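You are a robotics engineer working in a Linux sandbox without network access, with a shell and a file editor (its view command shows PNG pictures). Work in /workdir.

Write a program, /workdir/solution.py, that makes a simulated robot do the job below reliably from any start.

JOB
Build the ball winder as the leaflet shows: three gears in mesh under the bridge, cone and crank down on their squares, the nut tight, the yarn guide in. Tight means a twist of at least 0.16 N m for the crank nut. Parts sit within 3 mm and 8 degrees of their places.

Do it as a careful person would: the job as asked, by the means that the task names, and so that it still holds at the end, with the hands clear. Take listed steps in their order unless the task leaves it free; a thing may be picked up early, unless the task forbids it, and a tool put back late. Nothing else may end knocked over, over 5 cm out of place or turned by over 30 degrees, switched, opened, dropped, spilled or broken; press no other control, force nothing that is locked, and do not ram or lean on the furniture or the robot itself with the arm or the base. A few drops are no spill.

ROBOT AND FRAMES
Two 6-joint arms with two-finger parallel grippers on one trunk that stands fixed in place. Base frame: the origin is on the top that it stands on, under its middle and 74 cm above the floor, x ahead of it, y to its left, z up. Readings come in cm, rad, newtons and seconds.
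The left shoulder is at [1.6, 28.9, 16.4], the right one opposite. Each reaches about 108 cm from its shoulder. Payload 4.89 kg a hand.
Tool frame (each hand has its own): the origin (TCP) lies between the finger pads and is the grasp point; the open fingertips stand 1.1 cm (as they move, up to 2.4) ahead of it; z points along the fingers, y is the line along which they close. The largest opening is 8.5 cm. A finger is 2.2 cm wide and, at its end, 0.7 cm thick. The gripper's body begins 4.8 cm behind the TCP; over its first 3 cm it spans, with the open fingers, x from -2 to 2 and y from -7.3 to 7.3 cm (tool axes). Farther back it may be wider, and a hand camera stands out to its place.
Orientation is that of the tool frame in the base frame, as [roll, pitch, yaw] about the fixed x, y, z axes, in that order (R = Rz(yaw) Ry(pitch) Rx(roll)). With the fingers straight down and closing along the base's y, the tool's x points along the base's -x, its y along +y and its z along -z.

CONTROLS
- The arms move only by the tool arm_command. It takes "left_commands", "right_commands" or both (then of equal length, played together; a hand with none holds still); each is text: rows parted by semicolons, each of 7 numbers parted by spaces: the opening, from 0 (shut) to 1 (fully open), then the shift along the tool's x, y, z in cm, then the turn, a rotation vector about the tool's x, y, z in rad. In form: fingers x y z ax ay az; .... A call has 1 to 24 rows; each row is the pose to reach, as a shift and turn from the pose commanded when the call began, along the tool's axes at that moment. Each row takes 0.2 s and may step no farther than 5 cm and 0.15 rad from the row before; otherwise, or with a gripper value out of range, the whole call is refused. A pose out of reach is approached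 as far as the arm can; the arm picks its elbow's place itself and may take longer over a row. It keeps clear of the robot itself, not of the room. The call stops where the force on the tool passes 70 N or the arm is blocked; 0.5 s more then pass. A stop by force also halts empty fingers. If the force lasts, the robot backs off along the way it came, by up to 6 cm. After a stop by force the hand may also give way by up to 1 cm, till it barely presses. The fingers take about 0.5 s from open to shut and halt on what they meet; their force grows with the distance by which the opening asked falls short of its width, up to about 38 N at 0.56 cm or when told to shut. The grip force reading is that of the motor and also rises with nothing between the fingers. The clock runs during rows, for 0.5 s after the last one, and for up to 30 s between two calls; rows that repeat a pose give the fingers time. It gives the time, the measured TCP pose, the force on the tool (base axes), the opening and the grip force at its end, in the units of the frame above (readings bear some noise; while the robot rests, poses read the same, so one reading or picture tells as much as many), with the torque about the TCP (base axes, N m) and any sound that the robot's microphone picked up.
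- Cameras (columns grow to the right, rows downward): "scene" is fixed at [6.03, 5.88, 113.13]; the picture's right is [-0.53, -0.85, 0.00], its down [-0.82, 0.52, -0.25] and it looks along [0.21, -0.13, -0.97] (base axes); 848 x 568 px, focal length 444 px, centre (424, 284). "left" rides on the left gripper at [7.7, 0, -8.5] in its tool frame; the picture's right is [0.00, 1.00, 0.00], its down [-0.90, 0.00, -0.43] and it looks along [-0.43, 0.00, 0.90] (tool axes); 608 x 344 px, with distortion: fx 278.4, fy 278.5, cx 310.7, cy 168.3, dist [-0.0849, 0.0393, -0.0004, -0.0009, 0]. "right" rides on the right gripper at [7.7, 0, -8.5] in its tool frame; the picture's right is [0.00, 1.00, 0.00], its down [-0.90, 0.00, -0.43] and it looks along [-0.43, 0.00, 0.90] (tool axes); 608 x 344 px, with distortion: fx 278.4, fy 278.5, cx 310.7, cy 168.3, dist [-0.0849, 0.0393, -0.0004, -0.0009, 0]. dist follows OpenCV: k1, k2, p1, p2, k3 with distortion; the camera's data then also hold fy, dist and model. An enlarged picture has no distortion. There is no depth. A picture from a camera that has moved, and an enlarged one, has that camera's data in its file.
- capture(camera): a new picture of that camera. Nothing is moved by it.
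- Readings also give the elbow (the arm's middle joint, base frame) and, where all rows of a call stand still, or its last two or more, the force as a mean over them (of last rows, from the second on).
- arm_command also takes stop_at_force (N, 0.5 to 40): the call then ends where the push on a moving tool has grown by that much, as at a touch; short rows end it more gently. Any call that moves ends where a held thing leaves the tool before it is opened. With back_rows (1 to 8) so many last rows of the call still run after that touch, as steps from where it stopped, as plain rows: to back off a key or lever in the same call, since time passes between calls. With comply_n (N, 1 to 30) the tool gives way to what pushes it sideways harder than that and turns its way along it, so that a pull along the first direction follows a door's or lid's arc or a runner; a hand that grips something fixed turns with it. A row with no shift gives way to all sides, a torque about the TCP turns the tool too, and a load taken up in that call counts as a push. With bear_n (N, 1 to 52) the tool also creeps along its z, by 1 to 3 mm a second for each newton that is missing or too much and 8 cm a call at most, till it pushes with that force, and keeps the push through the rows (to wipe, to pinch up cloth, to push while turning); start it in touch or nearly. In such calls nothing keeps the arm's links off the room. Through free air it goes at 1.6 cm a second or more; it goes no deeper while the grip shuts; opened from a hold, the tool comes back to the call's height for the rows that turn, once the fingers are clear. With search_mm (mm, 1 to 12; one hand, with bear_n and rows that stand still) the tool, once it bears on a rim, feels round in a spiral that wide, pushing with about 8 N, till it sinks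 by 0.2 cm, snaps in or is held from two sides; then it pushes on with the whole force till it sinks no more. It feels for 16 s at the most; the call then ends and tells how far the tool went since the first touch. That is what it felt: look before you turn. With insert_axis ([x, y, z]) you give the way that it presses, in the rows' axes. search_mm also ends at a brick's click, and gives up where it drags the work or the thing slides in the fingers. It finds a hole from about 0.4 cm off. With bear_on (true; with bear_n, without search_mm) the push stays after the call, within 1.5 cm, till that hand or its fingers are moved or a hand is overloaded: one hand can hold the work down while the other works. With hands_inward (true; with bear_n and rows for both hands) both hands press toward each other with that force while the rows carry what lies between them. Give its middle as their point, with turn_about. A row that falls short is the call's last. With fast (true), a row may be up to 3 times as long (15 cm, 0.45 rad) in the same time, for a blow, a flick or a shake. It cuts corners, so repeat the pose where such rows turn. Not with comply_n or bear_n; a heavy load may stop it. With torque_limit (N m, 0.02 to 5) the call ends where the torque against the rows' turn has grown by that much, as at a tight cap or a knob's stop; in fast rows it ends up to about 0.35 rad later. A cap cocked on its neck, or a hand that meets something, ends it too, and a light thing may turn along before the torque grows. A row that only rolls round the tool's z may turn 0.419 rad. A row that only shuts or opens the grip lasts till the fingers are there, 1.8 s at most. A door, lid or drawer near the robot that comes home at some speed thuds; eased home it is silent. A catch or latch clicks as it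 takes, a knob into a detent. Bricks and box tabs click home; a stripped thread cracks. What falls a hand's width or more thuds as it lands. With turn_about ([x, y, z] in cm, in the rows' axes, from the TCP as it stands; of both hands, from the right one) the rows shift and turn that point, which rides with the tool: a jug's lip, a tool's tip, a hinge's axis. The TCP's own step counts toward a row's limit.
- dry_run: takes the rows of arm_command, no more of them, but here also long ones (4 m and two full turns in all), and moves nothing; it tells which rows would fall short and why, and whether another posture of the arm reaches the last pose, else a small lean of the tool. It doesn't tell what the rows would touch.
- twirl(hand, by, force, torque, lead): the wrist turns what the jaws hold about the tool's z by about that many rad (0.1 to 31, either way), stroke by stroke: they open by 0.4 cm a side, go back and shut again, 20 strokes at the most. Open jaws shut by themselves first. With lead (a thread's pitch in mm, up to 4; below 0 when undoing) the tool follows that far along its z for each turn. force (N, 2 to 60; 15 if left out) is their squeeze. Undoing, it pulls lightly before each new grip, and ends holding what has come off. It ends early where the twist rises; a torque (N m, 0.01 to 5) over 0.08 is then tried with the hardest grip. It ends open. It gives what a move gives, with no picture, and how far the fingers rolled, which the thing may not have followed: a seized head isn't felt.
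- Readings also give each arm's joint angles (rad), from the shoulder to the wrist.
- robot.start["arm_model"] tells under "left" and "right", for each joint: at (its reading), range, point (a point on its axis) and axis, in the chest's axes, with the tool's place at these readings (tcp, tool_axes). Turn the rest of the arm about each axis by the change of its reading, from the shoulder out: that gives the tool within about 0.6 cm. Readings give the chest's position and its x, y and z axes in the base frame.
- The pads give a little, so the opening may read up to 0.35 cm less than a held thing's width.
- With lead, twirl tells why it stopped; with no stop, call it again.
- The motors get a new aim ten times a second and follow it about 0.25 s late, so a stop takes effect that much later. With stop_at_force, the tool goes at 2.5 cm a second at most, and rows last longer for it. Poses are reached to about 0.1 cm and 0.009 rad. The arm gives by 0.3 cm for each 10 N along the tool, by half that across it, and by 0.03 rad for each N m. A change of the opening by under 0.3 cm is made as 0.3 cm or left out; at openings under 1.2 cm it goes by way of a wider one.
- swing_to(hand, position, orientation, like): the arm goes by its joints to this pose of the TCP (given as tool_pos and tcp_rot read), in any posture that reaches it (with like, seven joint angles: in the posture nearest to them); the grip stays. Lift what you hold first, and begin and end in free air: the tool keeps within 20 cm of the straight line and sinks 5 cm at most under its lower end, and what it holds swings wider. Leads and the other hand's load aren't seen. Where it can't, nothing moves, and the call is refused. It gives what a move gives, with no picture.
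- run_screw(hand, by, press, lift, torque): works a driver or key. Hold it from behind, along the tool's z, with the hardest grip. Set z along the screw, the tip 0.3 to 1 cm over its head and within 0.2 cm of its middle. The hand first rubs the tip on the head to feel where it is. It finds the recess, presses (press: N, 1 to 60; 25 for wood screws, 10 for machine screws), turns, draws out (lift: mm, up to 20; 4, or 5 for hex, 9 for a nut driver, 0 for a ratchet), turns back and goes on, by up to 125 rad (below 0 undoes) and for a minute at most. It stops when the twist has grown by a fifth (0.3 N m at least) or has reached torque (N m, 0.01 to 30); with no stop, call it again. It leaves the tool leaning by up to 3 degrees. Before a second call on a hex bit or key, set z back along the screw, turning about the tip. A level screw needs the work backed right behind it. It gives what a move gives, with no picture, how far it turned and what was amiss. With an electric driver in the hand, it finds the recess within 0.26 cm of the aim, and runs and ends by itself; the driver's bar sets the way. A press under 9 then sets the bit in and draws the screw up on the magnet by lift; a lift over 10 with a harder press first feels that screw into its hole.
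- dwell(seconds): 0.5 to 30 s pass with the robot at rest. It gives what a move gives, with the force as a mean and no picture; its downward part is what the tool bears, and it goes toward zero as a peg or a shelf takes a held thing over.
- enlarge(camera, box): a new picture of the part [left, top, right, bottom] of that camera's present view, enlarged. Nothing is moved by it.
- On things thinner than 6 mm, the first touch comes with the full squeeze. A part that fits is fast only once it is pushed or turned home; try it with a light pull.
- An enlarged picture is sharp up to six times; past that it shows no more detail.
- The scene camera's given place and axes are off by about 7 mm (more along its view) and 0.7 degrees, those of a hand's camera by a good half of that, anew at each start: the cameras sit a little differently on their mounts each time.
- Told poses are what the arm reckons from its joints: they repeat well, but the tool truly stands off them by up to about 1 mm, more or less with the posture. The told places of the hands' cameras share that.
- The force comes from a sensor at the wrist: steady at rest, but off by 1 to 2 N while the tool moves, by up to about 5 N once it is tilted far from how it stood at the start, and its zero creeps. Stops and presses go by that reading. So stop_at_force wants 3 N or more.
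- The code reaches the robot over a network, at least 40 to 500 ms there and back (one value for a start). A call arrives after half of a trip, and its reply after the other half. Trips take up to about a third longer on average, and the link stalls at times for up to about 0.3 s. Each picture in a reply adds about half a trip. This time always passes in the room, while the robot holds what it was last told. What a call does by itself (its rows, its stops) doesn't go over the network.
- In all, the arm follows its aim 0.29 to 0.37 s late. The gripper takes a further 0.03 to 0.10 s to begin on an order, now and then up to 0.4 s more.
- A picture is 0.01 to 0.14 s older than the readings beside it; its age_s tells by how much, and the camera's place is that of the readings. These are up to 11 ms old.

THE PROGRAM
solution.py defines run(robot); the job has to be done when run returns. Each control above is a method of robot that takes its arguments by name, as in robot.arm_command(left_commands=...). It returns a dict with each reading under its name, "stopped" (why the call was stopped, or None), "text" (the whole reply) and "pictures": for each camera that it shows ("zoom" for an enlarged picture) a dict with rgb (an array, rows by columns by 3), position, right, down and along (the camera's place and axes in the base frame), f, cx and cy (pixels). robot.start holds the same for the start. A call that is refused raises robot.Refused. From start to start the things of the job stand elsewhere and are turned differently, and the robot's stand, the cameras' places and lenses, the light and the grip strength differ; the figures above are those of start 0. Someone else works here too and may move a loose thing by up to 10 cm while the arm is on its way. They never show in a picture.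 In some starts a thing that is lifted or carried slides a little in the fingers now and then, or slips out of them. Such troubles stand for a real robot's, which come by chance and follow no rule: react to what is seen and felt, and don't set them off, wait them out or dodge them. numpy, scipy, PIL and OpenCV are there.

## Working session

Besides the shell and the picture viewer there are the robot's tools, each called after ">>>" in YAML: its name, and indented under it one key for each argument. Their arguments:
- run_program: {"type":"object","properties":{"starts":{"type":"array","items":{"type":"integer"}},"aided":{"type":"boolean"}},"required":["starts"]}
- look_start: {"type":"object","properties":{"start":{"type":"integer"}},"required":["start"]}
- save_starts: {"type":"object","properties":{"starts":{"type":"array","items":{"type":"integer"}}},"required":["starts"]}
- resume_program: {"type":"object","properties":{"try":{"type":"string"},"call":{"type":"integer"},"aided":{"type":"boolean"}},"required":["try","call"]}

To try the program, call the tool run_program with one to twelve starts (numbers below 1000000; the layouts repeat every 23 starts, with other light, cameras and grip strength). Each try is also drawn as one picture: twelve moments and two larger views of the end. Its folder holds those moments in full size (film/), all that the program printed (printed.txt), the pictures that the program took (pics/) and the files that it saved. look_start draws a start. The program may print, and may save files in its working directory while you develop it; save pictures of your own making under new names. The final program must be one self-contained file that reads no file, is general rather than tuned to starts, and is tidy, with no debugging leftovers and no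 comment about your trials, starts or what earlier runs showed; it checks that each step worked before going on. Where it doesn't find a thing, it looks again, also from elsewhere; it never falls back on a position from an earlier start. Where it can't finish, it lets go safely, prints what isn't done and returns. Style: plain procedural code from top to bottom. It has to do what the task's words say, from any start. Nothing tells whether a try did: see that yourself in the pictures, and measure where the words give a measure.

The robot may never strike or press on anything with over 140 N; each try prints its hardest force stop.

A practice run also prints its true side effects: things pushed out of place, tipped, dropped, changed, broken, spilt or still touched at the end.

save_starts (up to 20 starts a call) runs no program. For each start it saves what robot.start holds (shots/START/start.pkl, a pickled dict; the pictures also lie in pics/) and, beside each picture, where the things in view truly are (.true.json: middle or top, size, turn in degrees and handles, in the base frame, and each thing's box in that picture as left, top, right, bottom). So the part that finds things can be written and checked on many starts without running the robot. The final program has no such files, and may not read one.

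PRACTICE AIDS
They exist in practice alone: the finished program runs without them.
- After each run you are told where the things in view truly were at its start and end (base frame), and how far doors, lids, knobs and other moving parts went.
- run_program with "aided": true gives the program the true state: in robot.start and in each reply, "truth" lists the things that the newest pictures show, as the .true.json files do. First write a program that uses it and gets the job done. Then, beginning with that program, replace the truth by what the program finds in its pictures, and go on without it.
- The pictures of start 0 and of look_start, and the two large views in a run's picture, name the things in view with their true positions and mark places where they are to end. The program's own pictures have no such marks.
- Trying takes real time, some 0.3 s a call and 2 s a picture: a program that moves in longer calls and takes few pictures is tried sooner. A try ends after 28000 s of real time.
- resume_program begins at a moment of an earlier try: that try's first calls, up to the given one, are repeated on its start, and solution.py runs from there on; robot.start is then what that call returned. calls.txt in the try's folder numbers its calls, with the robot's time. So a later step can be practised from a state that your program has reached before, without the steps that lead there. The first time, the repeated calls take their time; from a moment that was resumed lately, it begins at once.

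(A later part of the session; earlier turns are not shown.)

```bash
cd /workdir && cat src/d_arm.py src/e_room.py src/f_find.py
```

```text
# ---------------------------------------------------------------- the arms

HANDS = ("left", "right")
SIDE = dict(left=1.0, right=-1.0)
OTHER = dict(left="right", right="left")
WIDEST = 8.5
CAMERA = pose((7.7, 0, -8.5), np.array([[0, -0.9028, -0.43], [1, 0, 0], [0, -0.43, 0.9028]]))


def down(yaw=0.0, lean=0.0):
    """Fingers down. At yaw 0 the camera is on the robot's side; a lean swings the fingers toward the camera."""
    return spin(yaw) @ turn((0, 1, 0), 180 + lean)


def tool_pose(cell, hand):
    now = cell["now"]
    return pose(now[hand + "_tool_pos"], Rotation.from_euler("xyz", now[hand + "_tcp_rot"]).as_matrix())


def read_arm(start, hand):
    model, chest = start["arm_model"][hand], np.array(start["chest position"])
    real = [k for k, (low, high) in enumerate(model["range"]) if high > low]
    axes = Rotation.from_matrix(np.array(model["tool_axes"]).T).as_matrix()
    return dict(real=real, at=np.array(model["at"])[real], range=np.array(model["range"])[real],
                point=np.array(model["point"])[real] + chest, axis=np.array([unit(model["axis"][k]) for k in real]),
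                tool=pose(model["tcp"] + chest, axes))


def forward(arm, angles):
    """The tool's pose at these joint angles, and a point on each joint's axis and its direction."""
    R, t, points, axes = np.eye(3), np.zeros(3), [], []
    for point, axis, change in zip(arm["point"], arm["axis"], angles - arm["at"]):
        points.append(R @ point + t)
        axes.append(R @ axis)
        R = R @ cv2.Rodrigues(axis * change)[0]
        t = points[-1] - R @ point
    return pose(t, R) @ arm["tool"], np.array(points), np.array(axes)


def joints_for(arm, goal, seed=None):
    """Joint angles that put the tool at the goal, in the arm's usual posture; None where there are none."""
    angles = np.array(arm["at"] if seed is None else seed)
    for _ in range(30):
        T, points, axes = forward(arm, angles)
        wrist = apply(T, (0, 0, -24.0))
        error = np.r_[(apply(goal, (0, 0, -24.0)) - wrist) / 30, np.cross(T[:3, 2], goal[:3, 2])]
        if np.abs(error).max() < 1e-4:
            roll = np.radians(heading(inv(T) @ goal)) * np.sign(axes[5] @ T[:3, 2])
            angles[5] = wrap(angles[5] + roll, 2 * np.pi)
            inside = (angles > arm["range"][:, 0] + 0.06) & (angles < arm["range"][:, 1] - 0.06)
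            return angles if inside.all() and angles[4] > 0.3 else None
        across = axes[:5] - np.outer(axes[:5] @ T[:3, 2], T[:3, 2])
        rates = np.c_[np.cross(axes[:5], wrist - points[:5]) / 30, across]
        step = np.linalg.solve(rates @ rates.T + 1e-4 * np.eye(5), rates @ error)
        angles[:5] += step * min(1.0, 0.35 / np.abs(step).max())
    return None


def links_of(arm, angles):
    """The arm's links from its foot to the gripper's body: both ends and the radius of each."""
    T, p, axes = forward(arm, angles)
    side = axes[1]
    return [(p[0] * (1, 1, 0), p[0] + 2 * UP, 6.0), (p[0], p[1] + 2 * side, 6.0), (p[1], p[2] + 13.1 * side, 5.0),
            (p[2] + 2 * side, p[2] + 14 * side, 5.5), (p[2], p[3], 3.8), (p[3] - 2 * side, p[4], 4.0),
            (p[4], p[5], 4.0), (p[5], apply(T, (0, 0, -9)), 4.0)]


def between(a, b, part):
    return a @ from_vector(to_vector(inv(a) @ b) * part)


def in_steps(start, goals, length=4.6, angle=0.135):
    """The poses along straight lines through the goals, no farther apart than this."""
    steps = []
    for goal in goals:
        v = to_vector(inv(start) @ goal)
        n = int(max(1, np.ceil(np.linalg.norm(v[:3]) / length), np.ceil(np.linalg.norm(v[3:]) / angle)))
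        steps += [start @ from_vector(v * k / n) for k in range(1, n + 1)]
        start = goal
    return steps


def as_rows(start, poses):
    """The poses as shifts and turns from the start; a turn may run on past half a round."""
    rows = [np.zeros(6)]
    for T in poses:
        v = to_vector(inv(start) @ T)
        rows.append(min(v, v - np.r_[0, 0, 0, 2 * np.pi * unit(v[3:])], key=lambda w: np.linalg.norm(w - rows[-1])))
    return np.array(rows)


def as_commands(hand, rows, width):
    return {hand + "_commands": ";".join(" ".join("%.4f" % v for v in (min(1, width / WIDEST), *row)) for row in rows)}


def take_reply(cell, hand, reply, aimed=None):
    """Keep the readings. The commanded pose is followed as long as the measured one stays with it."""
    cell["now"], cell["moved"] = reply, True
    at = tool_pose(cell, hand)
    off = np.ones(6) if aimed is None or reply["stopped"] else np.abs(to_vector(inv(aimed) @ at))
    cell["aim"][hand] = between(aimed, at, 0.4) if off[:3].max() < 0.1 and off[3:].max() < 0.01 else at
    return reply


def move(cell, hand, goals, width=None, length=4.6, **options):
    """Move the tool along straight lines through the goals. Tells whether it went all the way."""
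    if width is not None:
        cell["width"][hand] = min(width, WIDEST)
    steps = in_steps(cell["aim"][hand], goals, length)
    while steps:
        rows = as_rows(cell["aim"][hand], steps[:24])
        change = np.diff(rows, axis=0)
        fits = (np.linalg.norm(change[:, :3], axis=1) < 4.99) & (np.linalg.norm(change[:, 3:], axis=1) < 0.149)
        count = int(np.cumprod(fits).sum())
        if count == 0:
            return False
        commands = as_commands(hand, rows[1:count + 1], cell["width"][hand])
        if take_reply(cell, hand, cell["robot"].arm_command(**commands, **options), steps[count - 1])["stopped"]:
            return False
        steps = steps[count:]
    return np.linalg.norm(tool_pose(cell, hand)[:3, 3] - goals[-1][:3, 3]) < 0.5


# ---------------------------------------------------------------- room to move in

def tips_ahead(width):
    """How far the fingertips stand ahead of the TCP at this opening."""
    return np.sqrt(5.75 ** 2 - (width / 2 - 0.55) ** 2) - 3.3


@lru_cache(maxsize=None)
def hand_shape(width):
    tip, gap = tips_ahead(width), width / 2
    finger = [(1.1, gap, gap + 0.7, tip), (1.1, gap, gap + 1.35, tip - 0.7), (1.1, gap, gap + 1.35, tip - 3.8)]
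    links = [(1.4, gap, gap + 1.5, tip - 3.4), (2.0, gap, gap + 2.9, tip - 4.5), (2.0, 1.0, max(6.3, gap + 3), -7.0),
             (2.0, 1.0, max(6.3, gap + 3), -9.0)]
    solids = [np.vstack([rect(x, (outer - inner) / 2, z, 0, side * (outer + inner) / 2) for x, inner, outer, z in part])
              for part in (finger, links) for side in (1, -1)]
    solids += [block(2.0, 3.8, -8.0, -4.8), lathe([(3.9, -7.8), (4.5, -15.0), (4.5, -19.0)], n=12),
               block(1.3, 1.8, -12.8, -8.2, -5.0), block(3.0, 1.0, -14.0, -11.5, 6.0),
               block(1.9, 2.2, -12.5, -7.6, 8.6)]
    return make_shape(solids, spacing=0.8)


def furniture(cell):
    """The table, the feet of the arms, the camera's mast, and the ground behind the board where the leaflet leans."""
    solids = [block(200, 200, -10, 0), lathe([(5.2, -1), (5.2, 90)], n=12), block(4.5, 3.2, 6, 12, 4.5)]
    solids += [lathe([(7.8, -1), (7.8, 3), (6.6, 9), (6.6, 23)], *cell["arm"][hand]["point"][0][:2], 16) for hand in HANDS]
    if "board" in cell["at"]:
        solids.append(apply(cell["at"]["board"], np.vstack([rect(11, 27, -1, 28.2), rect(7, 27, 27.5, 32.2)])))
    return [planes_of(points) for points in solids]


def gap_between(shape, T, other, U):
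    """About the distance between two things (below 0: they overlap); 3 stands for any wider one."""
    gap = 3.0
    for a, b, relative in ((shape, other, inv(U) @ T), (other, shape, inv(T) @ U)):
        points = apply(relative, a["skin"])
        points = points[((points > b["corners"].min(0) - 3) & (points < b["corners"].max(0) + 3)).all(1)]
        if len(points):
            gap = min(gap, clearance(b["bulk"], points).min())
    return gap


def room_around(cell, shape, T, skip=()):
    gaps = [gap_between(shape, T, SHAPES[name], U) for name, U in cell["at"].items() if name not in skip]
    return min([clearance(cell["furniture"], apply(T, shape["skin"])).min(), *gaps])


def room_for_hand(cell, hand, T, width, skip=()):
    """The free room around the hand at this pose, around its wrist and around what it holds."""
    name, grip = cell["held"].get(hand, (None, None))
    room = room_around(cell, hand_shape(round(width, 1)), T, (name, *skip))
    room = min(room, clearance(cell["furniture"], apply(T, [(0, 0, -24)]))[0] - 6)
    return min(room, room_around(cell, SHAPES[name], T @ grip, (name, *skip))) if name else room


def sight_blocks(cell, shots, name):
    """The other things that may stand between the cameras and this one."""
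    things = dict(cell["at"], **{held: tool_pose(cell, hand) @ grip for hand, (held, grip) in cell["held"].items()})
    return [planes for other, U in things.items() if other != name
            and any(in_picture(s, project(s, apply(U, SHAPES[other]["skin"]))).any() for s in shots)
            for planes in move_planes(U, SHAPES[other]["bulk"][other == "board":])] + cell["furniture"][1:]


def resting(cell, name, spot, R):
    """The pose of a thing that is turned like R and lies on the board or the table with its middle over the spot."""
    shape, R = SHAPES[name], R[:3, :3]
    T = pose(np.r_[spot[:2], 0] - R @ shape["middle"], R)
    if name in ("board", "base"):
        return pose((*T[:2, 3], 0), R)
    corners = apply(T, shape["corners"])
    over = np.abs(apply(inv(cell["at"]["board"]), corners)[:, :2]) < (16, 41) if "board" in cell["at"] else [[True]]
    return shift(0, 0, (BOARD_TOP * np.all(over, 1) - corners[:, 2]).max()) @ T


def joints_now(cell, hand):
    return np.array(cell["now"][hand + "_joint angles"])[cell["arm"][hand]["real"]]


def balls_of(arm, angles):
    """Balls (x, y, z, radius) that fill the arm, eight to a link, and its hand."""
    ends = np.array([[(*a, radius), (*b, radius)] for a, b, radius in links_of(arm, angles)])
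    skin = apply(forward(arm, angles)[0], hand_shape(5.0)["skin"][::6])
    return np.vstack([*np.linspace(ends[:, 0], ends[:, 1], 8, axis=1), np.c_[skin, np.zeros(len(skin))]])


def parking(hand):
    return shift(48, SIDE[hand] * 35, 42) @ down()


def elbow_room(cell, hand, angles, other=None):
    """How far the arm stays from its own foot and upper arm, the mast, and the other arm (parked, if not given)."""
    own = balls_of(cell["arm"][hand], angles)
    other = cell["parked"][OTHER[hand]] if other is None else other
    pairs = (own[40:], own[:24]), (own[16:], np.vstack([np.linspace((0, 0, 0, 5), (0, 0, 80, 5), 20), other]))
    return min((cdist(a[:, :3], b[:, :3]) - a[:, 3:] - b[:, 3]).min() for a, b in pairs)


def awkward(cell, hand, T):
    """A cost for the arm's posture at this pose; infinite where it is out of reach."""
    angles = joints_for(cell["arm"][hand], T) if T[2, 2] < -0.4 else None
    room = -1.0 if angles is None else elbow_room(cell, hand, angles)
    if room < 2.5:
        return np.inf
    return (angle_between(T[:3, 2], -UP) / 15 + abs(angles[5]) / 1.5 + 2 * max(0, 4.5 - room) ** 2
            + 8 * max(0, angles[2] - 2.6) + 8 * max(0, 0.9 - angles[2]))


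def in_reach(cell, hand, path):
    """Asks the robot whether the arm can follow this path without meeting itself."""
    rows = as_rows(cell["aim"][hand], path)[np.unique(np.linspace(1, len(path), 24).round().astype(int))]
    try:
        return "short" not in cell["robot"].dry_run(**as_commands(hand, rows, cell["width"][hand]))["text"]
    except cell["robot"].Refused:
        return False


def by_joints(arm, a, b):
    """The poses that the tool passes when the joints turn evenly from a to b; None where one is out of reach."""
    first, last, path = joints_for(arm, a), joints_for(arm, b), [a]
    if first is None or last is None:
        return None
    count = int(np.abs(last - first).max() / 0.01) + 1
    for k in range(1, count):
        T = forward(arm, first + (last - first) * k / count)[0]
        step = to_vector(inv(path[-1]) @ T)
        if np.linalg.norm(step[:3]) > 3.8 or np.linalg.norm(step[3:]) > 0.11:
            path.append(T)
    return [*path, b]


def ways_between(arm, start, goal):
    """Paths from start to goal, the lowest and plainest first: out, up, over by the joints, down and in."""
    ends = [(T, T @ shift(0, 0, -6), shift(*12 * unit((38, 0) - T[:2, 3]), 3) @ T) for T in (start, goal)]
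    for (first, last), height in product(product(*ends), (0, 10, 13, 16, 19, 23, 28, 34)):
        if not 0 < height <= min(first[2, 3], last[2, 3]):
            over = by_joints(arm, *(shift(0, 0, max(0, height - T[2, 3])) @ T for T in (first, last)))
            if over:
                path = [start, first, *over, last, goal]
                yield [T for before, T in zip(path, path[1:]) if np.abs(T - before).max() > 1e-6] or [goal]


def arm_room(cell, hand, poses):
    """The arm's elbow room at each of these poses in turn, with the other arm as it stands."""
    angles, other = joints_now(cell, hand), balls_of(cell["arm"][OTHER[hand]], joints_now(cell, OTHER[hand]))
    for T in poses:
        angles = joints_for(cell["arm"][hand], T, angles)
        yield -np.inf if angles is None else elbow_room(cell, hand, angles, other)


def route(cell, hand, goal, width, then=()):
    """A free way to the goal from which the arm can go on through the further poses. None where there is none."""
    start, asked = cell["aim"][hand], 0
    around = min(room_for_hand(cell, hand, T, width) for T in (start, goal))
    inner = min(arm_room(cell, hand, (start, goal)))
    for wish, elbow in ((min(1.5, around - 0.2), min(3.5, inner - 0.2)), (min(0.5, around - 0.1), min(2.0, inner - 0.5))):
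        for path in ways_between(cell["arm"][hand], start, goal):
            if (asked < 6 and all(room >= elbow for room in arm_room(cell, hand, in_steps(start, path)))
                    and all(room_for_hand(cell, hand, T, width) >= wish for T in in_steps(start, path, 1.5, 0.1))):
                if in_reach(cell, hand, in_steps(start, [*path, *then])):
                    return path
                asked += 1
    return None


def travel(cell, hand, goal, width=None, then=()):
    """Park the other hand and take this one to the goal. Tells whether it got there."""
    park(cell, OTHER[hand])
    wide = cell["now"][hand + "_width"] if hand in cell["held"] else max(cell["width"][hand], width or 0)
    path = route(cell, hand, goal, wide, then)
    return path is not None and move(cell, hand, path, width)


def park(cell, hand):
    if np.abs(cell["aim"][hand] - parking(hand)).max() > 0.5:
        path = route(cell, hand, parking(hand), cell["now"][hand + "_width"])
        if path:
            move(cell, hand, path)


# ---------------------------------------------------------------- finding things

# For each thing: the way in Lab in which its colour stands out, by about how much, and its breadth in cm.
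LOOKS = dict(base=((-0.5, -1, -0.4), 20, 9), large=((-0.2, 1, 0), 35, 7), idler=((0, 0, 1), 25, 5),
             small=((-0.2, 0, -1), 40, 3.5), bridge=((0.2, 0.6, 0.8), 10, 5), cone=((1, -0.1, -0.8), 12, 8),
             crank=((-1, 0.5, -0.1), 22, 3.5), nut=((-1, -0.2, -0.4), 28, 2.8), guide=((-0.1, 0.6, 0.8), 10, 2.8))
PALE = ("bridge", "cone", "guide")
# After how many degrees about its own axis a thing looks alike, and the step in which to try that turn.
REPEATS = dict(base=(360, 4), large=(15, 5), idler=(20, 5), small=(36, 9), bridge=(360, 4), cone=(1, 1),
               crank=(360, 10), nut=(22.5, 11.25), guide=(180, 15))
FLAT = (0, 0, 1e5, 1e6, 1e6, 0)
GRID = np.stack(np.broadcast_arrays(*np.meshgrid(np.arange(2, 66, 0.4), np.arange(-62, 62, 0.4)), 2.0), -1)
POSTURES = dict(upright=(0,), leaning=(12, 24, 36), fallen=(50, 65, 80, 90, 105, 125, 150, 180))


def new_shot(cell, picture, hand):
    axes = Rotation.from_matrix(np.array([picture[k] for k in ("right", "down", "along")]).T).as_matrix()
    told, lab = pose(picture["position"], axes), cv2.cvtColor(picture["rgb"].astype(np.float32) / 255, cv2.COLOR_RGB2Lab)
    shot = dict(rgb=picture["rgb"], lab=cv2.GaussianBlur(lab, (0, 0), 0.8), f=picture["f"], cx=picture["cx"],
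                cy=picture["cy"], hand=hand, tool=tool_pose(cell, hand), told=told, pose=told @ cell["mount"][hand])
    fingers = hand_shape(round(cell["now"][hand + "_width"], 1))["bulk"][:5]
    links = [grown(link[:2], link[2]) for h in HANDS for link in links_of(cell["arm"][h], joints_now(cell, h))[1:3]]
    links = [planes_of(points) for points in links if in_picture(shot, project(shot, points)).any()]
    return dict(shot, hiding=move_planes(shot["tool"], fingers) + links)


def orientations(name, posture):
    period, step = REPEATS[name]
    if posture == "fallen":
        step = max(step, period / 12)
    leans = [turn((np.cos(a), np.sin(a), 0), lean) for lean in POSTURES[posture]
             for a in np.linspace(0, 2 * np.pi, 1 + int(24 * np.sin(np.radians(lean)) + 0.5), endpoint=False)]
    return [lean @ spin(yaw) for lean in leans for yaw in np.arange(0, period, step)]


def guesses_at(cell, name, spot, posture):
    guesses = [resting(cell, name, spot, R) for R in orientations(name, posture)]
    raised = dict(bridge=0.8, guide=0.4).get(name, 0) if posture == "upright" else 0
    return [shift(0, 0, raised) @ T for T in guesses]


def in_shadow(solids, shot):
    """Which places of the search grid the picture shows with one of the solids before them or just behind."""
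    eye, hidden = shot["pose"][:3, 3], np.zeros(GRID.shape[:2], bool)
    floor = eye + (GRID - eye) * eye[2] / (eye[2] - GRID[0, 0, 2])
    for row in range(0, len(GRID), 10):
        ends = floor[row:row + 10].reshape(-1, 3)
        hidden[row:row + 10] = crosses([p - (0, 0, 0, 0.3) for p in solids], ends, eye[None]).reshape(-1, GRID.shape[1])
    return hidden


def peaks(contrast, free, breadth, count):
    peak = free & (contrast > 0.25) & (contrast == cv2.dilate(contrast, np.ones((int(breadth * 4) + 1,) * 2)))
    return list(GRID[peak][np.argsort(-contrast[peak])[:count]])


def likely_spots(cell, name, shot):
    """Places where the picture has a patch of about this thing's colour and breadth, or a knot of unknown edges."""
    way, usual, breadth = LOOKS[name]
    uv, known = project(shot, GRID), np.zeros(shot["rgb"].shape[:2], np.uint8)
    if "free" not in shot:
        shot["free"] = in_picture(shot, uv) & ~in_shadow(shot["hiding"] + cell["furniture"][1:], shot)
    for other, T in cell["at"].items():
        known |= silhouette(SHAPES[other], T, shot) if other not in (name, "board") else 0
    free = shot["free"] & (sample(cv2.dilate(known, np.ones((5, 5))), uv) == 0)
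    if not free.any():
        return []
    value = sample(shot["lab"], uv) @ unit(way).astype(np.float32)
    value = np.where(free, value - np.median(value[free]), 0) + 128
    around = cv2.medianBlur(np.clip(value, 0, 255).astype(np.uint8), int(breadth * 4) * 2 + 1)
    contrast = cv2.GaussianBlur((value - around) * free, (0, 0), breadth * 0.55) / usual
    spots = peaks(contrast, free, breadth, 7 if breadth < 5 else 2)
    if name in PALE:
        steep = sum((cv2.Sobel(shot["lab"], -1, *way) / 8) ** 2 for way in ((1, 0), (0, 1))).sum(2)
        edges = sample(cv2.GaussianBlur(steep / (steep + 8), (0, 0), 1.2), uv)
        free = cv2.erode(np.uint8(free), np.ones((5, 5))) > 0
        spots += peaks(cv2.GaussianBlur(edges * free, (0, 0), breadth * 1.0) / 0.4, free, breadth, 5)
    return spots


def silhouette(shape, T, shot):
    mask = np.zeros(shot["rgb"].shape[:2], np.uint8)
    for lump in shape["lumps"]:
        outline = cv2.convexHull(np.round(project(shot, apply(T, lump)) * 8).astype(np.int32))
        cv2.fillConvexPoly(mask, outline, 1, shift=3)
    return mask


def standing_out(name, T, shot):
    """How well the colours inside and around the thing's outline bear it out, from 0 to 1."""
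    way, usual, _ = LOOKS[name]
    mask = silhouette(SHAPES[name], T, shot)
    band = 0.3 * shot["f"] / np.linalg.norm(T[:3, 3] - shot["pose"][:3, 3])
    away = cv2.distanceTransform(1 - mask, cv2.DIST_L2, 3)
    inside, outside = shot["lab"][mask > 0], shot["lab"][(away > band) & (away < 3 * band)]
    if len(inside) < 30 or len(outside) < 30:
        return 0.0
    step = np.median(inside, 0) - np.median(outside, 0)
    cut = (np.median(outside, 0) + step / 2) @ unit(way)
    sorted_right = (inside @ unit(way) > cut).mean() + (outside @ unit(way) < cut).mean() - 1
    return max(0.0, sorted_right) * np.clip(step @ unit(way) / usual, 0, 1) * max(0.0, unit(step) @ unit(way)) ** 2


def sightings(cell, name, shots):
    """Where the wide pictures may show this thing: (merit, pose), the likeliest first."""
    shape, seen = SHAPES[name], []
    for shot in shots:
        others = sight_blocks(cell, [shot], name)
        for spot in likely_spots(cell, name, shot):
            radius = dict(base=9.0, bridge=8.0, cone=4.0, crank=3.5, guide=3.5).get(name, 2.0)
            guesses = guesses_at(cell, name, spot, "upright")
            rating, T = best_matches(shape, guesses, [shot], radius, max(0.25, radius / 14), others)[0]
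            seen.append((rating * max(standing_out(name, T, shot), rating * (name in PALE)), T))
    places = []
    for merit, T in sorted(seen, key=lambda sighting: -sighting[0]):
        same = [place for place in places
                if np.linalg.norm((apply(place[1], shape["middle"]) - apply(T, shape["middle"]))[:2]) < 3]
        if same:
            same[0][0] += 0.2 * merit
        else:
            places.append([merit, T])
    return sorted(places, key=lambda place: -place[0])


def find_board(cell, shots):
    """The board is the big sheet under the winder's base."""
    shape, best = SHAPES["board"], []
    for shot in shots:
        guesses = [pose(cell["at"]["base"][:3, 3]) @ spin(yaw) @ shift(8) for yaw in range(-12, 13, 2)]
        best.append(best_matches(shape, guesses, [shot], 12, 0.5, cell["furniture"][1:])[0][1])
    fits = [fit_edges(shape, T, shots, (0.8, 0.4), FLAT, cell["furniture"][1:]) for T in best]
    return max(fits, key=lambda T: edge_support(shape, T, shots, cell["furniture"][1:]))
```

```bash
cd /workdir && cat src/g_look.py src/h_task.py
```

```text
# ---------------------------------------------------------------- looking

# The share of its edges that a close picture has to bear out before a thing counts as seen.
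SUPPORT = dict(base=0.3, large=0.33, idler=0.33, small=0.33, bridge=0.33, crank=0.36, nut=0.3, cone=0.3, guide=0.33)


def take(cell, hand, name=None, T=None, margin=1.0):
    """A picture from this hand: of its whole view, or enlarged round the place where a thing should be."""
    if cell["moved"]:
        cell["now"], cell["moved"] = cell["robot"].dwell(seconds=0.5), False
    lens = cell["robot"].start["pictures"][hand]
    size = np.array(lens["rgb"].shape[1::-1], float)
    middle, half = size / 2, size / 2
    if name:
        q = apply(inv(tool_pose(cell, hand) @ CAMERA @ cell["mount"][hand]) @ T, SHAPES[name]["corners"])
        uv = np.clip(q[:, :2] / np.maximum(q[:, 2:], 1.0) * lens["f"] * 0.97 + (lens["cx"], lens["cy"]), 0, size)
        half = size * np.clip(((np.ptp(uv, axis=0) / 2 + margin * lens["f"] / q[:, 2].mean()) / size).max(), 0.09, 0.5)
        middle = np.clip((uv.min(0) + uv.max(0)) / 2, half, size - half)
    reply = cell["robot"].enlarge(camera=hand, box=[int(round(v)) for v in (*(middle - half), *(middle + half))])
    return new_shot(cell, reply["pictures"]["zoom"], hand)


def view_pose(target, distance, yaw, lean):
    """The tool's pose from which its camera has the target a little below the fingers."""
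    R = down(yaw, lean)
    return pose(target - apply(R, CAMERA[:3, 3] + distance * unit((-0.28, 0, 1)))) @ R


def look_at(cell, hand, name, T, avoid=()):
    """A close picture of a thing from well above it, and not from the ways to avoid. None if the arm can't get there."""
    target, views = apply(T, SHAPES[name]["middle"]), []
    distance = 17 + 0.5 * SHAPES[name]["size"]
    for yaw, lean, more in product(range(-180, 180, 30), (-25, -10, 0, 15, 30, 45), (0, 6)):
        goal = view_pose(target, distance + more, yaw, lean)
        angles, way = joints_for(cell["arm"][hand], goal), apply(goal, CAMERA[:3, 3]) - target
        if angles is not None and all(angle_between(way, other) > 22 for other in avoid):
            slant = abs(angle_between(way, T[:3, 2]) - 30) if name == "guide" else angle_between(way, UP)
            cost = np.abs(angles - joints_now(cell, hand)).max() + slant / 20 + more / 6
            views.append((cost + abs(yaw) / (60 if name in ("base", "bridge") else 200), goal, angles))
    blocks = [planes for other, U in cell["at"].items() if other not in (name, "board", "base")
              for planes in move_planes(U, SHAPES[other]["bulk"]) if name != "base"] + cell["furniture"][1:]
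    tries = 0
    for _, goal, angles in sorted(views, key=lambda view: view[0]):
        eye = apply(goal, CAMERA[:3, 3])
        arms = np.vstack([balls_of(cell["arm"][hand], angles)[:24], cell["parked"][OTHER[hand]]])
        free = (cdist(np.linspace(target, eye, 12), arms[:, :3]) - arms[:, 3]).min() > 1.5
        if (tries < 6 and free and elbow_room(cell, hand, angles) > 3.5 and room_for_hand(cell, hand, goal, WIDEST) > 2
                and not crosses(blocks, target[None], eye[None])[0]):
            if travel(cell, hand, goal, WIDEST):
                return take(cell, hand, name, T, 2.0)
            tries += 1
    return None


def survey(cell, hand, sweep=0):
    """Wide pictures of this hand's side of the table: of the far part, then of the near one."""
    shots = []
    x, y, z, yaw = [(34, 24, 44, 0), (36, 40, 42, 20), (38, 10, 40, -15)][sweep % 3]
    for lean in (8, 35):
        R = down(SIDE[hand] * yaw, lean)
        if travel(cell, hand, pose(np.array([x, SIDE[hand] * y, z]) - apply(R, CAMERA[:3, 3])) @ R, WIDEST):
            shots.append(take(cell, hand))
    return shots


def camera_misses(v, base, seen):
    """By how many pixels the base is missed if the camera sits off by v[:6] and the base stands off by v[6:]."""
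    T = shift(*v[6:8]) @ base @ spin(v[8])
    misses = [project(dict(shot, pose=shot["told"] @ from_vector(v)), apply(T, points)) - uv for shot, points, uv in seen]
    return np.r_[np.concatenate(misses).ravel(), v[:3] * (6, 6, 2), v[3:6] * 250]


def calibrate(cell, hand):
    """Find how the camera really sits on this hand, and which way round the winder's base stands, from pictures of
    the base taken all round it. Tells whether they agree."""
    shape, rough, shots, trials = SHAPES["base"], cell["at"]["base"], [], []
    for yaw, lean in ((50, 0), (0, 12), (-50, 0)):
        if travel(cell, hand, view_pose(apply(rough, (0, 0, 3)), 27, SIDE[hand] * yaw, lean), WIDEST):
            shots.append(take(cell, hand, "base", rough, 1.5))
    for base in (rough, rough @ spin(180)):
        seen, total = [], 0.0
        for shot in shots:
            guesses = [shift(0, 0, z) @ base @ spin(yaw) for yaw in (-3, 0, 3) for z in np.arange(-2.4, 2.5, 0.6)]
            fits = [refined("base", T, [shot], (), (0.5, 0.3, 0.2, 0.1, 0.1))
                    for _, T in best_matches(shape, guesses, [shot], 3.0, 0.2)[:2]]
            support, T = max(fits, key=lambda fit: fit[0])
            if support > SUPPORT["base"]:
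                points = visible_edges(shape, T, shot, most=60)[0]
                seen.append((shot, points, project(shot, apply(T, points))))
                total += support
        trials.append((total, base, seen))
    _, base, seen = max(trials, key=lambda trial: trial[0])
    if len(seen) < 2:
        return False
    fit = least_squares(camera_misses, np.zeros(9), x_scale=[1, 1, 1, 0.03, 0.03, 0.03, 1, 1, 3], args=(base, seen))
    if np.sqrt(np.mean(fit.fun ** 2)) > 1.5:
        return False
    cell["mount"][hand], cell["at"]["base"] = from_vector(fit.x), shift(*fit.x[6:8]) @ base @ spin(fit.x[8])
    return True


def refined(name, T, shots, others, slack=(0.3, 0.2, 0.1, 0.06)):
    """Fit the thing from this pose on: (support, pose). A gear is tried turned on by parts of a tooth and, for its
    square, by whole teeth."""
    shape = SHAPES[name]
    T = fit_edges(shape, T, shots, slack, others=others)
    if name in TEETH:
        pitch = 360 / TEETH[name]
        T = max((T @ spin(pitch * k / 6) for k in range(-2, 4)), key=lambda U: edge_support(shape, U, shots, others))
        T = fit_edges(shape, T, shots, slack[-2:], others=others)
        options = [T @ spin(pitch * k) for k in range(dict(large=6, idler=1, small=5)[name])]
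        T = max(options, key=lambda U: edge_support(SQUARE, U, shots, others))
    return edge_support(shape, T, shots, others), T


def likely(cell, name, T, shots):
    """Whether the thing could really be there: in full view, of the right colour, and resting on something."""
    skin = apply(T, SHAPES[name]["skin"])
    shown = [shot for shot in shots if in_picture(shot, project(shot, skin)).mean() > 0.85]
    return (any(name in PALE or standing_out(name, T, shot) > 0.08 for shot in shown)
            and skin[:, 2].min() > -0.5 and room_around(cell, SHAPES[name], T, [name]) < 0.6)


def locate(cell, name, shots, near, radius=2.0):
    """Find a thing that lies near this pose in close pictures: (support, pose)."""
    shape, others = SHAPES[name], sight_blocks(cell, shots, name)
    spot, best = apply(near, shape["middle"]), (0.0, near)
    for posture in POSTURES:
        guesses = guesses_at(cell, name, spot, posture) + [near]
        for _, T in best_matches(shape, guesses, shots, radius, 0.1 + shape["size"] / 80, others)[:4]:
            support, T = refined(name, T, shots, others)
            if support > best[0] and likely(cell, name, T, shots):
                best = (support, T)
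        if best[0] > 1.5 * SUPPORT[name] and tilt_of(best[1]) < max(POSTURES[posture]) + 3:
            break
    return best


def confirm(cell, name, near):
    """Look at a place from close by, from a second way too if in doubt. Gives the pictures if the thing is there."""
    first, second = sorted(HANDS, key=lambda hand: -SIDE[hand] * near[1, 3])
    shots, support, T = [], 0.0, near
    for _ in range(2):
        ways = [shot["pose"][:3, 3] - apply(near, SHAPES[name]["middle"]) for shot in shots]
        shot = look_at(cell, first, name, near, ways) or look_at(cell, second, name, near, ways)
        if shot is None:
            break
        shots.append(shot)
        support, T = locate(cell, name, shots, near)
        if not 0.6 < support / SUPPORT[name] < 1.3:
            break
    if support < SUPPORT[name]:
        return None
    cell["at"][name] = T
    return shots


def look_for(cell, name):
    """Find the thing where it was last seen, or else search the table for it. Gives close pictures of it, or None."""
    last = cell["at"].pop(name, None)
    shots = None if last is None else confirm(cell, name, last)
    for sweep in range(3):
        if shots:
            break
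        wide = [shot for hand in HANDS for shot in survey(cell, hand, sweep)]
        places = sightings(cell, name, wide)
        if last is not None:
            places.sort(key=lambda place: -place[0] / (15 + np.linalg.norm(place[1][:2, 3] - last[:2, 3])))
        shots = next(filter(None, (confirm(cell, name, T) for _, T in places[:3])), None)
    return shots


def follow_base(cell, shots):
    """Measure the winder's base again; what sits on it goes along. Tells whether it was seen."""
    shape, old, others = SHAPES["base"], cell["at"]["base"], sight_blocks(cell, shots, "base")
    stiff = (30, 30, 150, 3e4, 3e4, 300)
    T = fit_edges(shape, old, shots, (0.2, 0.1, 0.1), stiff, others)
    support = edge_support(shape, T, shots, others)
    for radius, step in ((3.0, 0.2), (11.0, 0.35)):
        if support < 1.3 * SUPPORT["base"]:
            guesses = [old @ spin(yaw) for yaw in range(-30, 31, 2)]
            U = best_matches(shape, guesses, shots, radius, step, others)[0][1]
            U = fit_edges(shape, U, shots, (0.4, 0.2, 0.1, 0.1), stiff, others)
            support, T = max((support, T), (edge_support(shape, U, shots, others), U), key=lambda fit: fit[0])
    if support > SUPPORT["base"]:
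        for name in ("base", *cell["done"]):
            cell["at"][name] = pose(T[:3, 3]) @ spin(heading(T)) @ inv(old) @ cell["at"][name]
    return support > SUPPORT["base"]


# ---------------------------------------------------------------- taking hold

# Where a part may be held: x and y of the place, the least height there, the height that the fingertips keep above,
# the part's width, the step between the turns of the hand (and the first turn), how far past the place the fingertips
# reach, and the greatest lean with which the part can be fitted (below 0: it has to be taken anew for that).
HOLDS = dict(large=[(0, 0, 2.6, 1.35, 2.2, (15, 0), 1.2, 40)],
             idler=[(0, 0, 1.9, 1.3, 2.2, (15, 0), 0.6, 30)],
             small=[(0, 0, 2.6, 1.35, 2.2, (15, 0), 1.2, 30)],
             bridge=[(0, y, 0.5, -9, 3.78, (180, 90), 0.8, 20) for y in (-0.5, 1.5, -2.5)],
             crank=[(2.2, 0, 0.8, 0.3, 2.6, (180, 0), 0.5, 20), (5.04, 0, 3.2, 1.5, 1.62, (15, 0), 1.0, -1)],
             nut=[(0, 0, 1.2, 0.3, 2.82, (22.5, 0), 0.9, 0)],
             cone=[(0, 0, 5.6, 2.0, 3.75, (15, 0), 1.1, 20)],
             guide=[(0, 0, 7.2, 0, 1.2, (180, 0), 1.0, 50), (0, 0, 5.5, 0, 1.38, (180, 90), 0.3, 50)])
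BACK = 6.5


def grasps(name):
    """All ways to hold the part: the tool's pose in the part's frame, the width, and a cost."""
    found = []
    for rank, (x, y, height, floor, width, (step, first), depth, most) in enumerate(HOLDS[name]):
        for lean in (0, *(s * a for a in (10, 20, 30, 40, 50, 60, 75, 90) for s in (1, -1))):
            a = np.radians(abs(lean))
            z = max(height, floor + depth * np.cos(a) + 1.1 * np.sin(a))
            for yaw in np.arange(first, first + 360, step):
                T = shift(x, y, z) @ down(yaw, lean) @ shift(0, 0, depth - tips_ahead(width))
                fits = abs(lean) <= most
                found.append(dict(pose=T, width=width, fits=fits, cost=abs(lean) / 12 + 0.5 * rank + 8 * (not fits)))
    return found


def pinches(name, now):
    """Ways to just pinch the part as it lies, with the fingers closing level, so as to put it down better."""
    points, centre, found = apply(now, SHAPES[name]["point"]), apply(now, HOLDS[name][0][:3]), []
    first = np.degrees(np.arctan2(*now[1::-1, 2])) if 20 < tilt_of(now) < 160 else heading(now)
    reaches = (1.1, 0.3), (1.1, 0.3 + BOARD_TOP), (0.45, 0.3)
    for yaw, lean, (depth, floor) in product(range(0, 360, 15), range(-60, 61, 15), reaches):
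        tips = pose(centre) @ down(first + yaw, lean) @ shift(0, 0, depth)
        tips = shift(0, 0, max(0, floor - tips[2, 3] + 1.1 * abs(tips[2, 0]))) @ tips
        q = apply(inv(tips), points)
        between = q[(np.abs(q[:, 0]) < 1.1) & (np.abs(q[:, 2] + 1.8) < 1.8)]
        firm = between[(np.abs(between[:, 0]) < 0.9) & (between[:, 2] < -0.2)]
        touched = [firm[side * firm[:, 1] > (side * between[:, 1]).max() - 0.12] for side in (1, -1) if len(firm)]
        if len(touched) and all(map(len, touched)) and 0.8 < np.ptp(between[:, 1]) < 7.8:
            width, middle = np.ptp(between[:, 1]), (between[:, 1].min() + between[:, 1].max()) / 2
            skew = cdist(touched[0][:, ::2], touched[1][:, ::2]).min() / width
            found += [dict(pose=inv(now) @ tips @ shift(0, middle, -tips_ahead(width)), width=width, fits=False,
                           cost=15 + 15 * skew - 2 * depth)] if skew < 0.5 else []
    return found


def seats(cell, name):
    """The poses in which the part sits right on the winder, each with a cost."""
    base, at = cell["at"]["base"], cell["at"]
    turned = {other: heading(inv(base) @ at[other]) for other in ("large", "idler", "small") if other in cell["done"]}
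    if name in ("idler", "small"):
        mate = "large" if name == "idler" else "idler"
        first = 90 - (0.5 + (90 + turned[mate]) * TEETH[mate] / 360) * 360 / TEETH[name]
        return [(0, base @ shift(0, AXLES[name], 2.4) @ spin(first + 360 * k / TEETH[name])) for k in range(TEETH[name])]
    if name == "crank":
        ways = [turned["large"] + 90 * k for k in range(4)]
        return [(abs(wrap(way - 180)) / 20, base @ shift(0, AXLES["large"], 6.0) @ spin(way)) for way in ways]
    y, z, first, step = dict(large=(AXLES["large"], 2.4, 0, 90), bridge=(sum(DOWELS) / 2, 5.0, 0, 360),
                             nut=(AXLES["large"], THREAD_START, 0, 22.5), cone=(AXLES["small"], 6.0, 0, 15),
                             guide=(SOCKET, 2.54, 0, 180))[name]
    return [(0, base @ shift(0, y, z) @ spin(first + way)) for way in np.arange(0, 360, step)]


def places_for(cell, hand, name, grasp, targets):
    """Those of the target poses at which this hand can let go of the part, the best first: (cost, pose)."""
    hand_open = hand_shape(round(grasp["width"] + 0.9, 1))
    rated = [(cost + awkward(cell, hand, T @ grasp["pose"]), T) for cost, T in targets
             if apply(T @ grasp["pose"], hand_open["corners"])[:, 2].min() > BOARD_TOP + 0.1]
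    for cost, T in sorted(rated, key=lambda place: place[0]):
        tool = T @ grasp["pose"]
        if (cost < np.inf and all(room_around(cell, hand_open, tool @ shift(0, 0, -back), [name]) > 0.1 for back in (0, 3))
                and awkward(cell, hand, shift(0, 0, 8) @ tool) < np.inf):
            yield cost, T


def rests(cell, hand, name, now):
    """Poses in which the part can be put down on a free piece of the board, to be taken anew: each with a cost."""
    shape = SHAPES[name]
    spots = [apply(cell["at"]["board"], (x, y, 0)) for x in range(-11, 12, 2) for y in range(-36, 37, 3)]
    spots.sort(key=lambda spot: np.linalg.norm(spot[:2] - (38, SIDE[hand] * 19)))
    reach = max(4.0, np.linalg.norm(shape["corners"][:, :2] - shape["middle"][:2], axis=1).max())
    free = make_shape([lathe([(reach + 1.5, 1.2), (reach + 1.5, 5)], n=12)], spacing=0.7)
    spot = max(spots, key=lambda spot: min(0.0, room_around(cell, free, pose(spot), [name]) - 0.25))
    level = inv(leaning_to(now[:3, 2])) @ pose(axes=now[:3, :3])
    tilts = [tilt for tilt in (0, 25, 50, 70, 90, 135, 180) if tilt < tilt_of(now) + 23]
    ways = [(tilt / 6, leaning_to(np.r_[unit(now[:2, 2]) * np.sin(np.radians(tilt)), np.cos(np.radians(tilt))]) @ level)
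            for tilt in tilts]
    return [(cost, shift(0, 0, 0.25) @ resting(cell, name, spot, spin(yaw) @ R))
            for cost, R in ways for yaw in range(0, 360, 45)]


def worked_out(cell, name, hand, grasp, targets):
    """The plan for taking the part with this grasp, with what it costs besides the grasp; None if there is no room."""
    now, width = cell["at"][name], grasp["width"]
    tool = now @ grasp["pose"]
    ready = tool @ shift(0, 0, -BACK)
    if gap_between(hand_shape(round(width + 0.4, 1)), tool, SHAPES[name], now) < 0:
        return None
    postures = [awkward(cell, hand, T) for T in (tool, ready, shift(0, 0, 3.5) @ tool)]
    openings = []
    for extra in (1.8, 0.9) if max(postures) < np.inf else ():
        hand_open = hand_shape(round(width + extra, 1))
        rooms = [room_around(cell, hand_open, tool @ shift(0, 0, -back), [name]) for back in (0, 0.7, 2.5, 4.5)]
        if rooms[0] > 0.12 and min(rooms[1:]) > 0.2:
            openings.append((4 * max(0, 0.8 - min(rooms[1:])) + 1.8 - extra, width + extra))
    wide = [w for w in (min(WIDEST, width + 4), width + 1.8)
            if openings and room_around(cell, hand_shape(round(w, 1)), ready) > 0.7]
    for direct in (True, False)[not grasp["fits"]:] if wide else ():
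        for cost, _ in places_for(cell, hand, name, grasp, targets[direct]):
            cost += max(postures) - postures[0] + min(openings)[0] + 8 * (grasp["fits"] and not direct)
            return dict(grasp, hand=hand, direct=direct, wide=wide[0], opening=min(openings)[1], ready=ready, cost=cost)
    return None


def plans_for(cell, name):
    """Ways to take the part from where it lies, the best first; those like one already tried come later."""
    now, rated, waiting = cell["at"][name], [], []
    for hand, grasp in product(HANDS, grasps(name) + pinches(name, now)):
        tool = now @ grasp["pose"]
        tried = sum(np.abs(T - tool)[:3, :3].max() < 0.3 and np.abs(T - tool).max() < 3 for T in cell["tried"])
        cost = awkward(cell, hand, tool) + grasp["cost"] + max(0, -SIDE[hand] * now[1, 3] / 8) + 2 * tried
        rated += [(cost, hand, grasp)] if cost < np.inf else []
    targets = {hand: (rests(cell, hand, name, now), seats(cell, name)) for hand in HANDS}
    for cost, hand, grasp in sorted(rated, key=lambda option: option[0]):
        while waiting and waiting[0]["cost"] <= cost + 1.0:
            yield waiting.pop(0)
        plan = worked_out(cell, name, hand, grasp, targets[hand])
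        if plan:
            waiting = sorted([*waiting, dict(plan, cost=plan["cost"] + cost)], key=lambda other: other["cost"])
    yield from waiting
```

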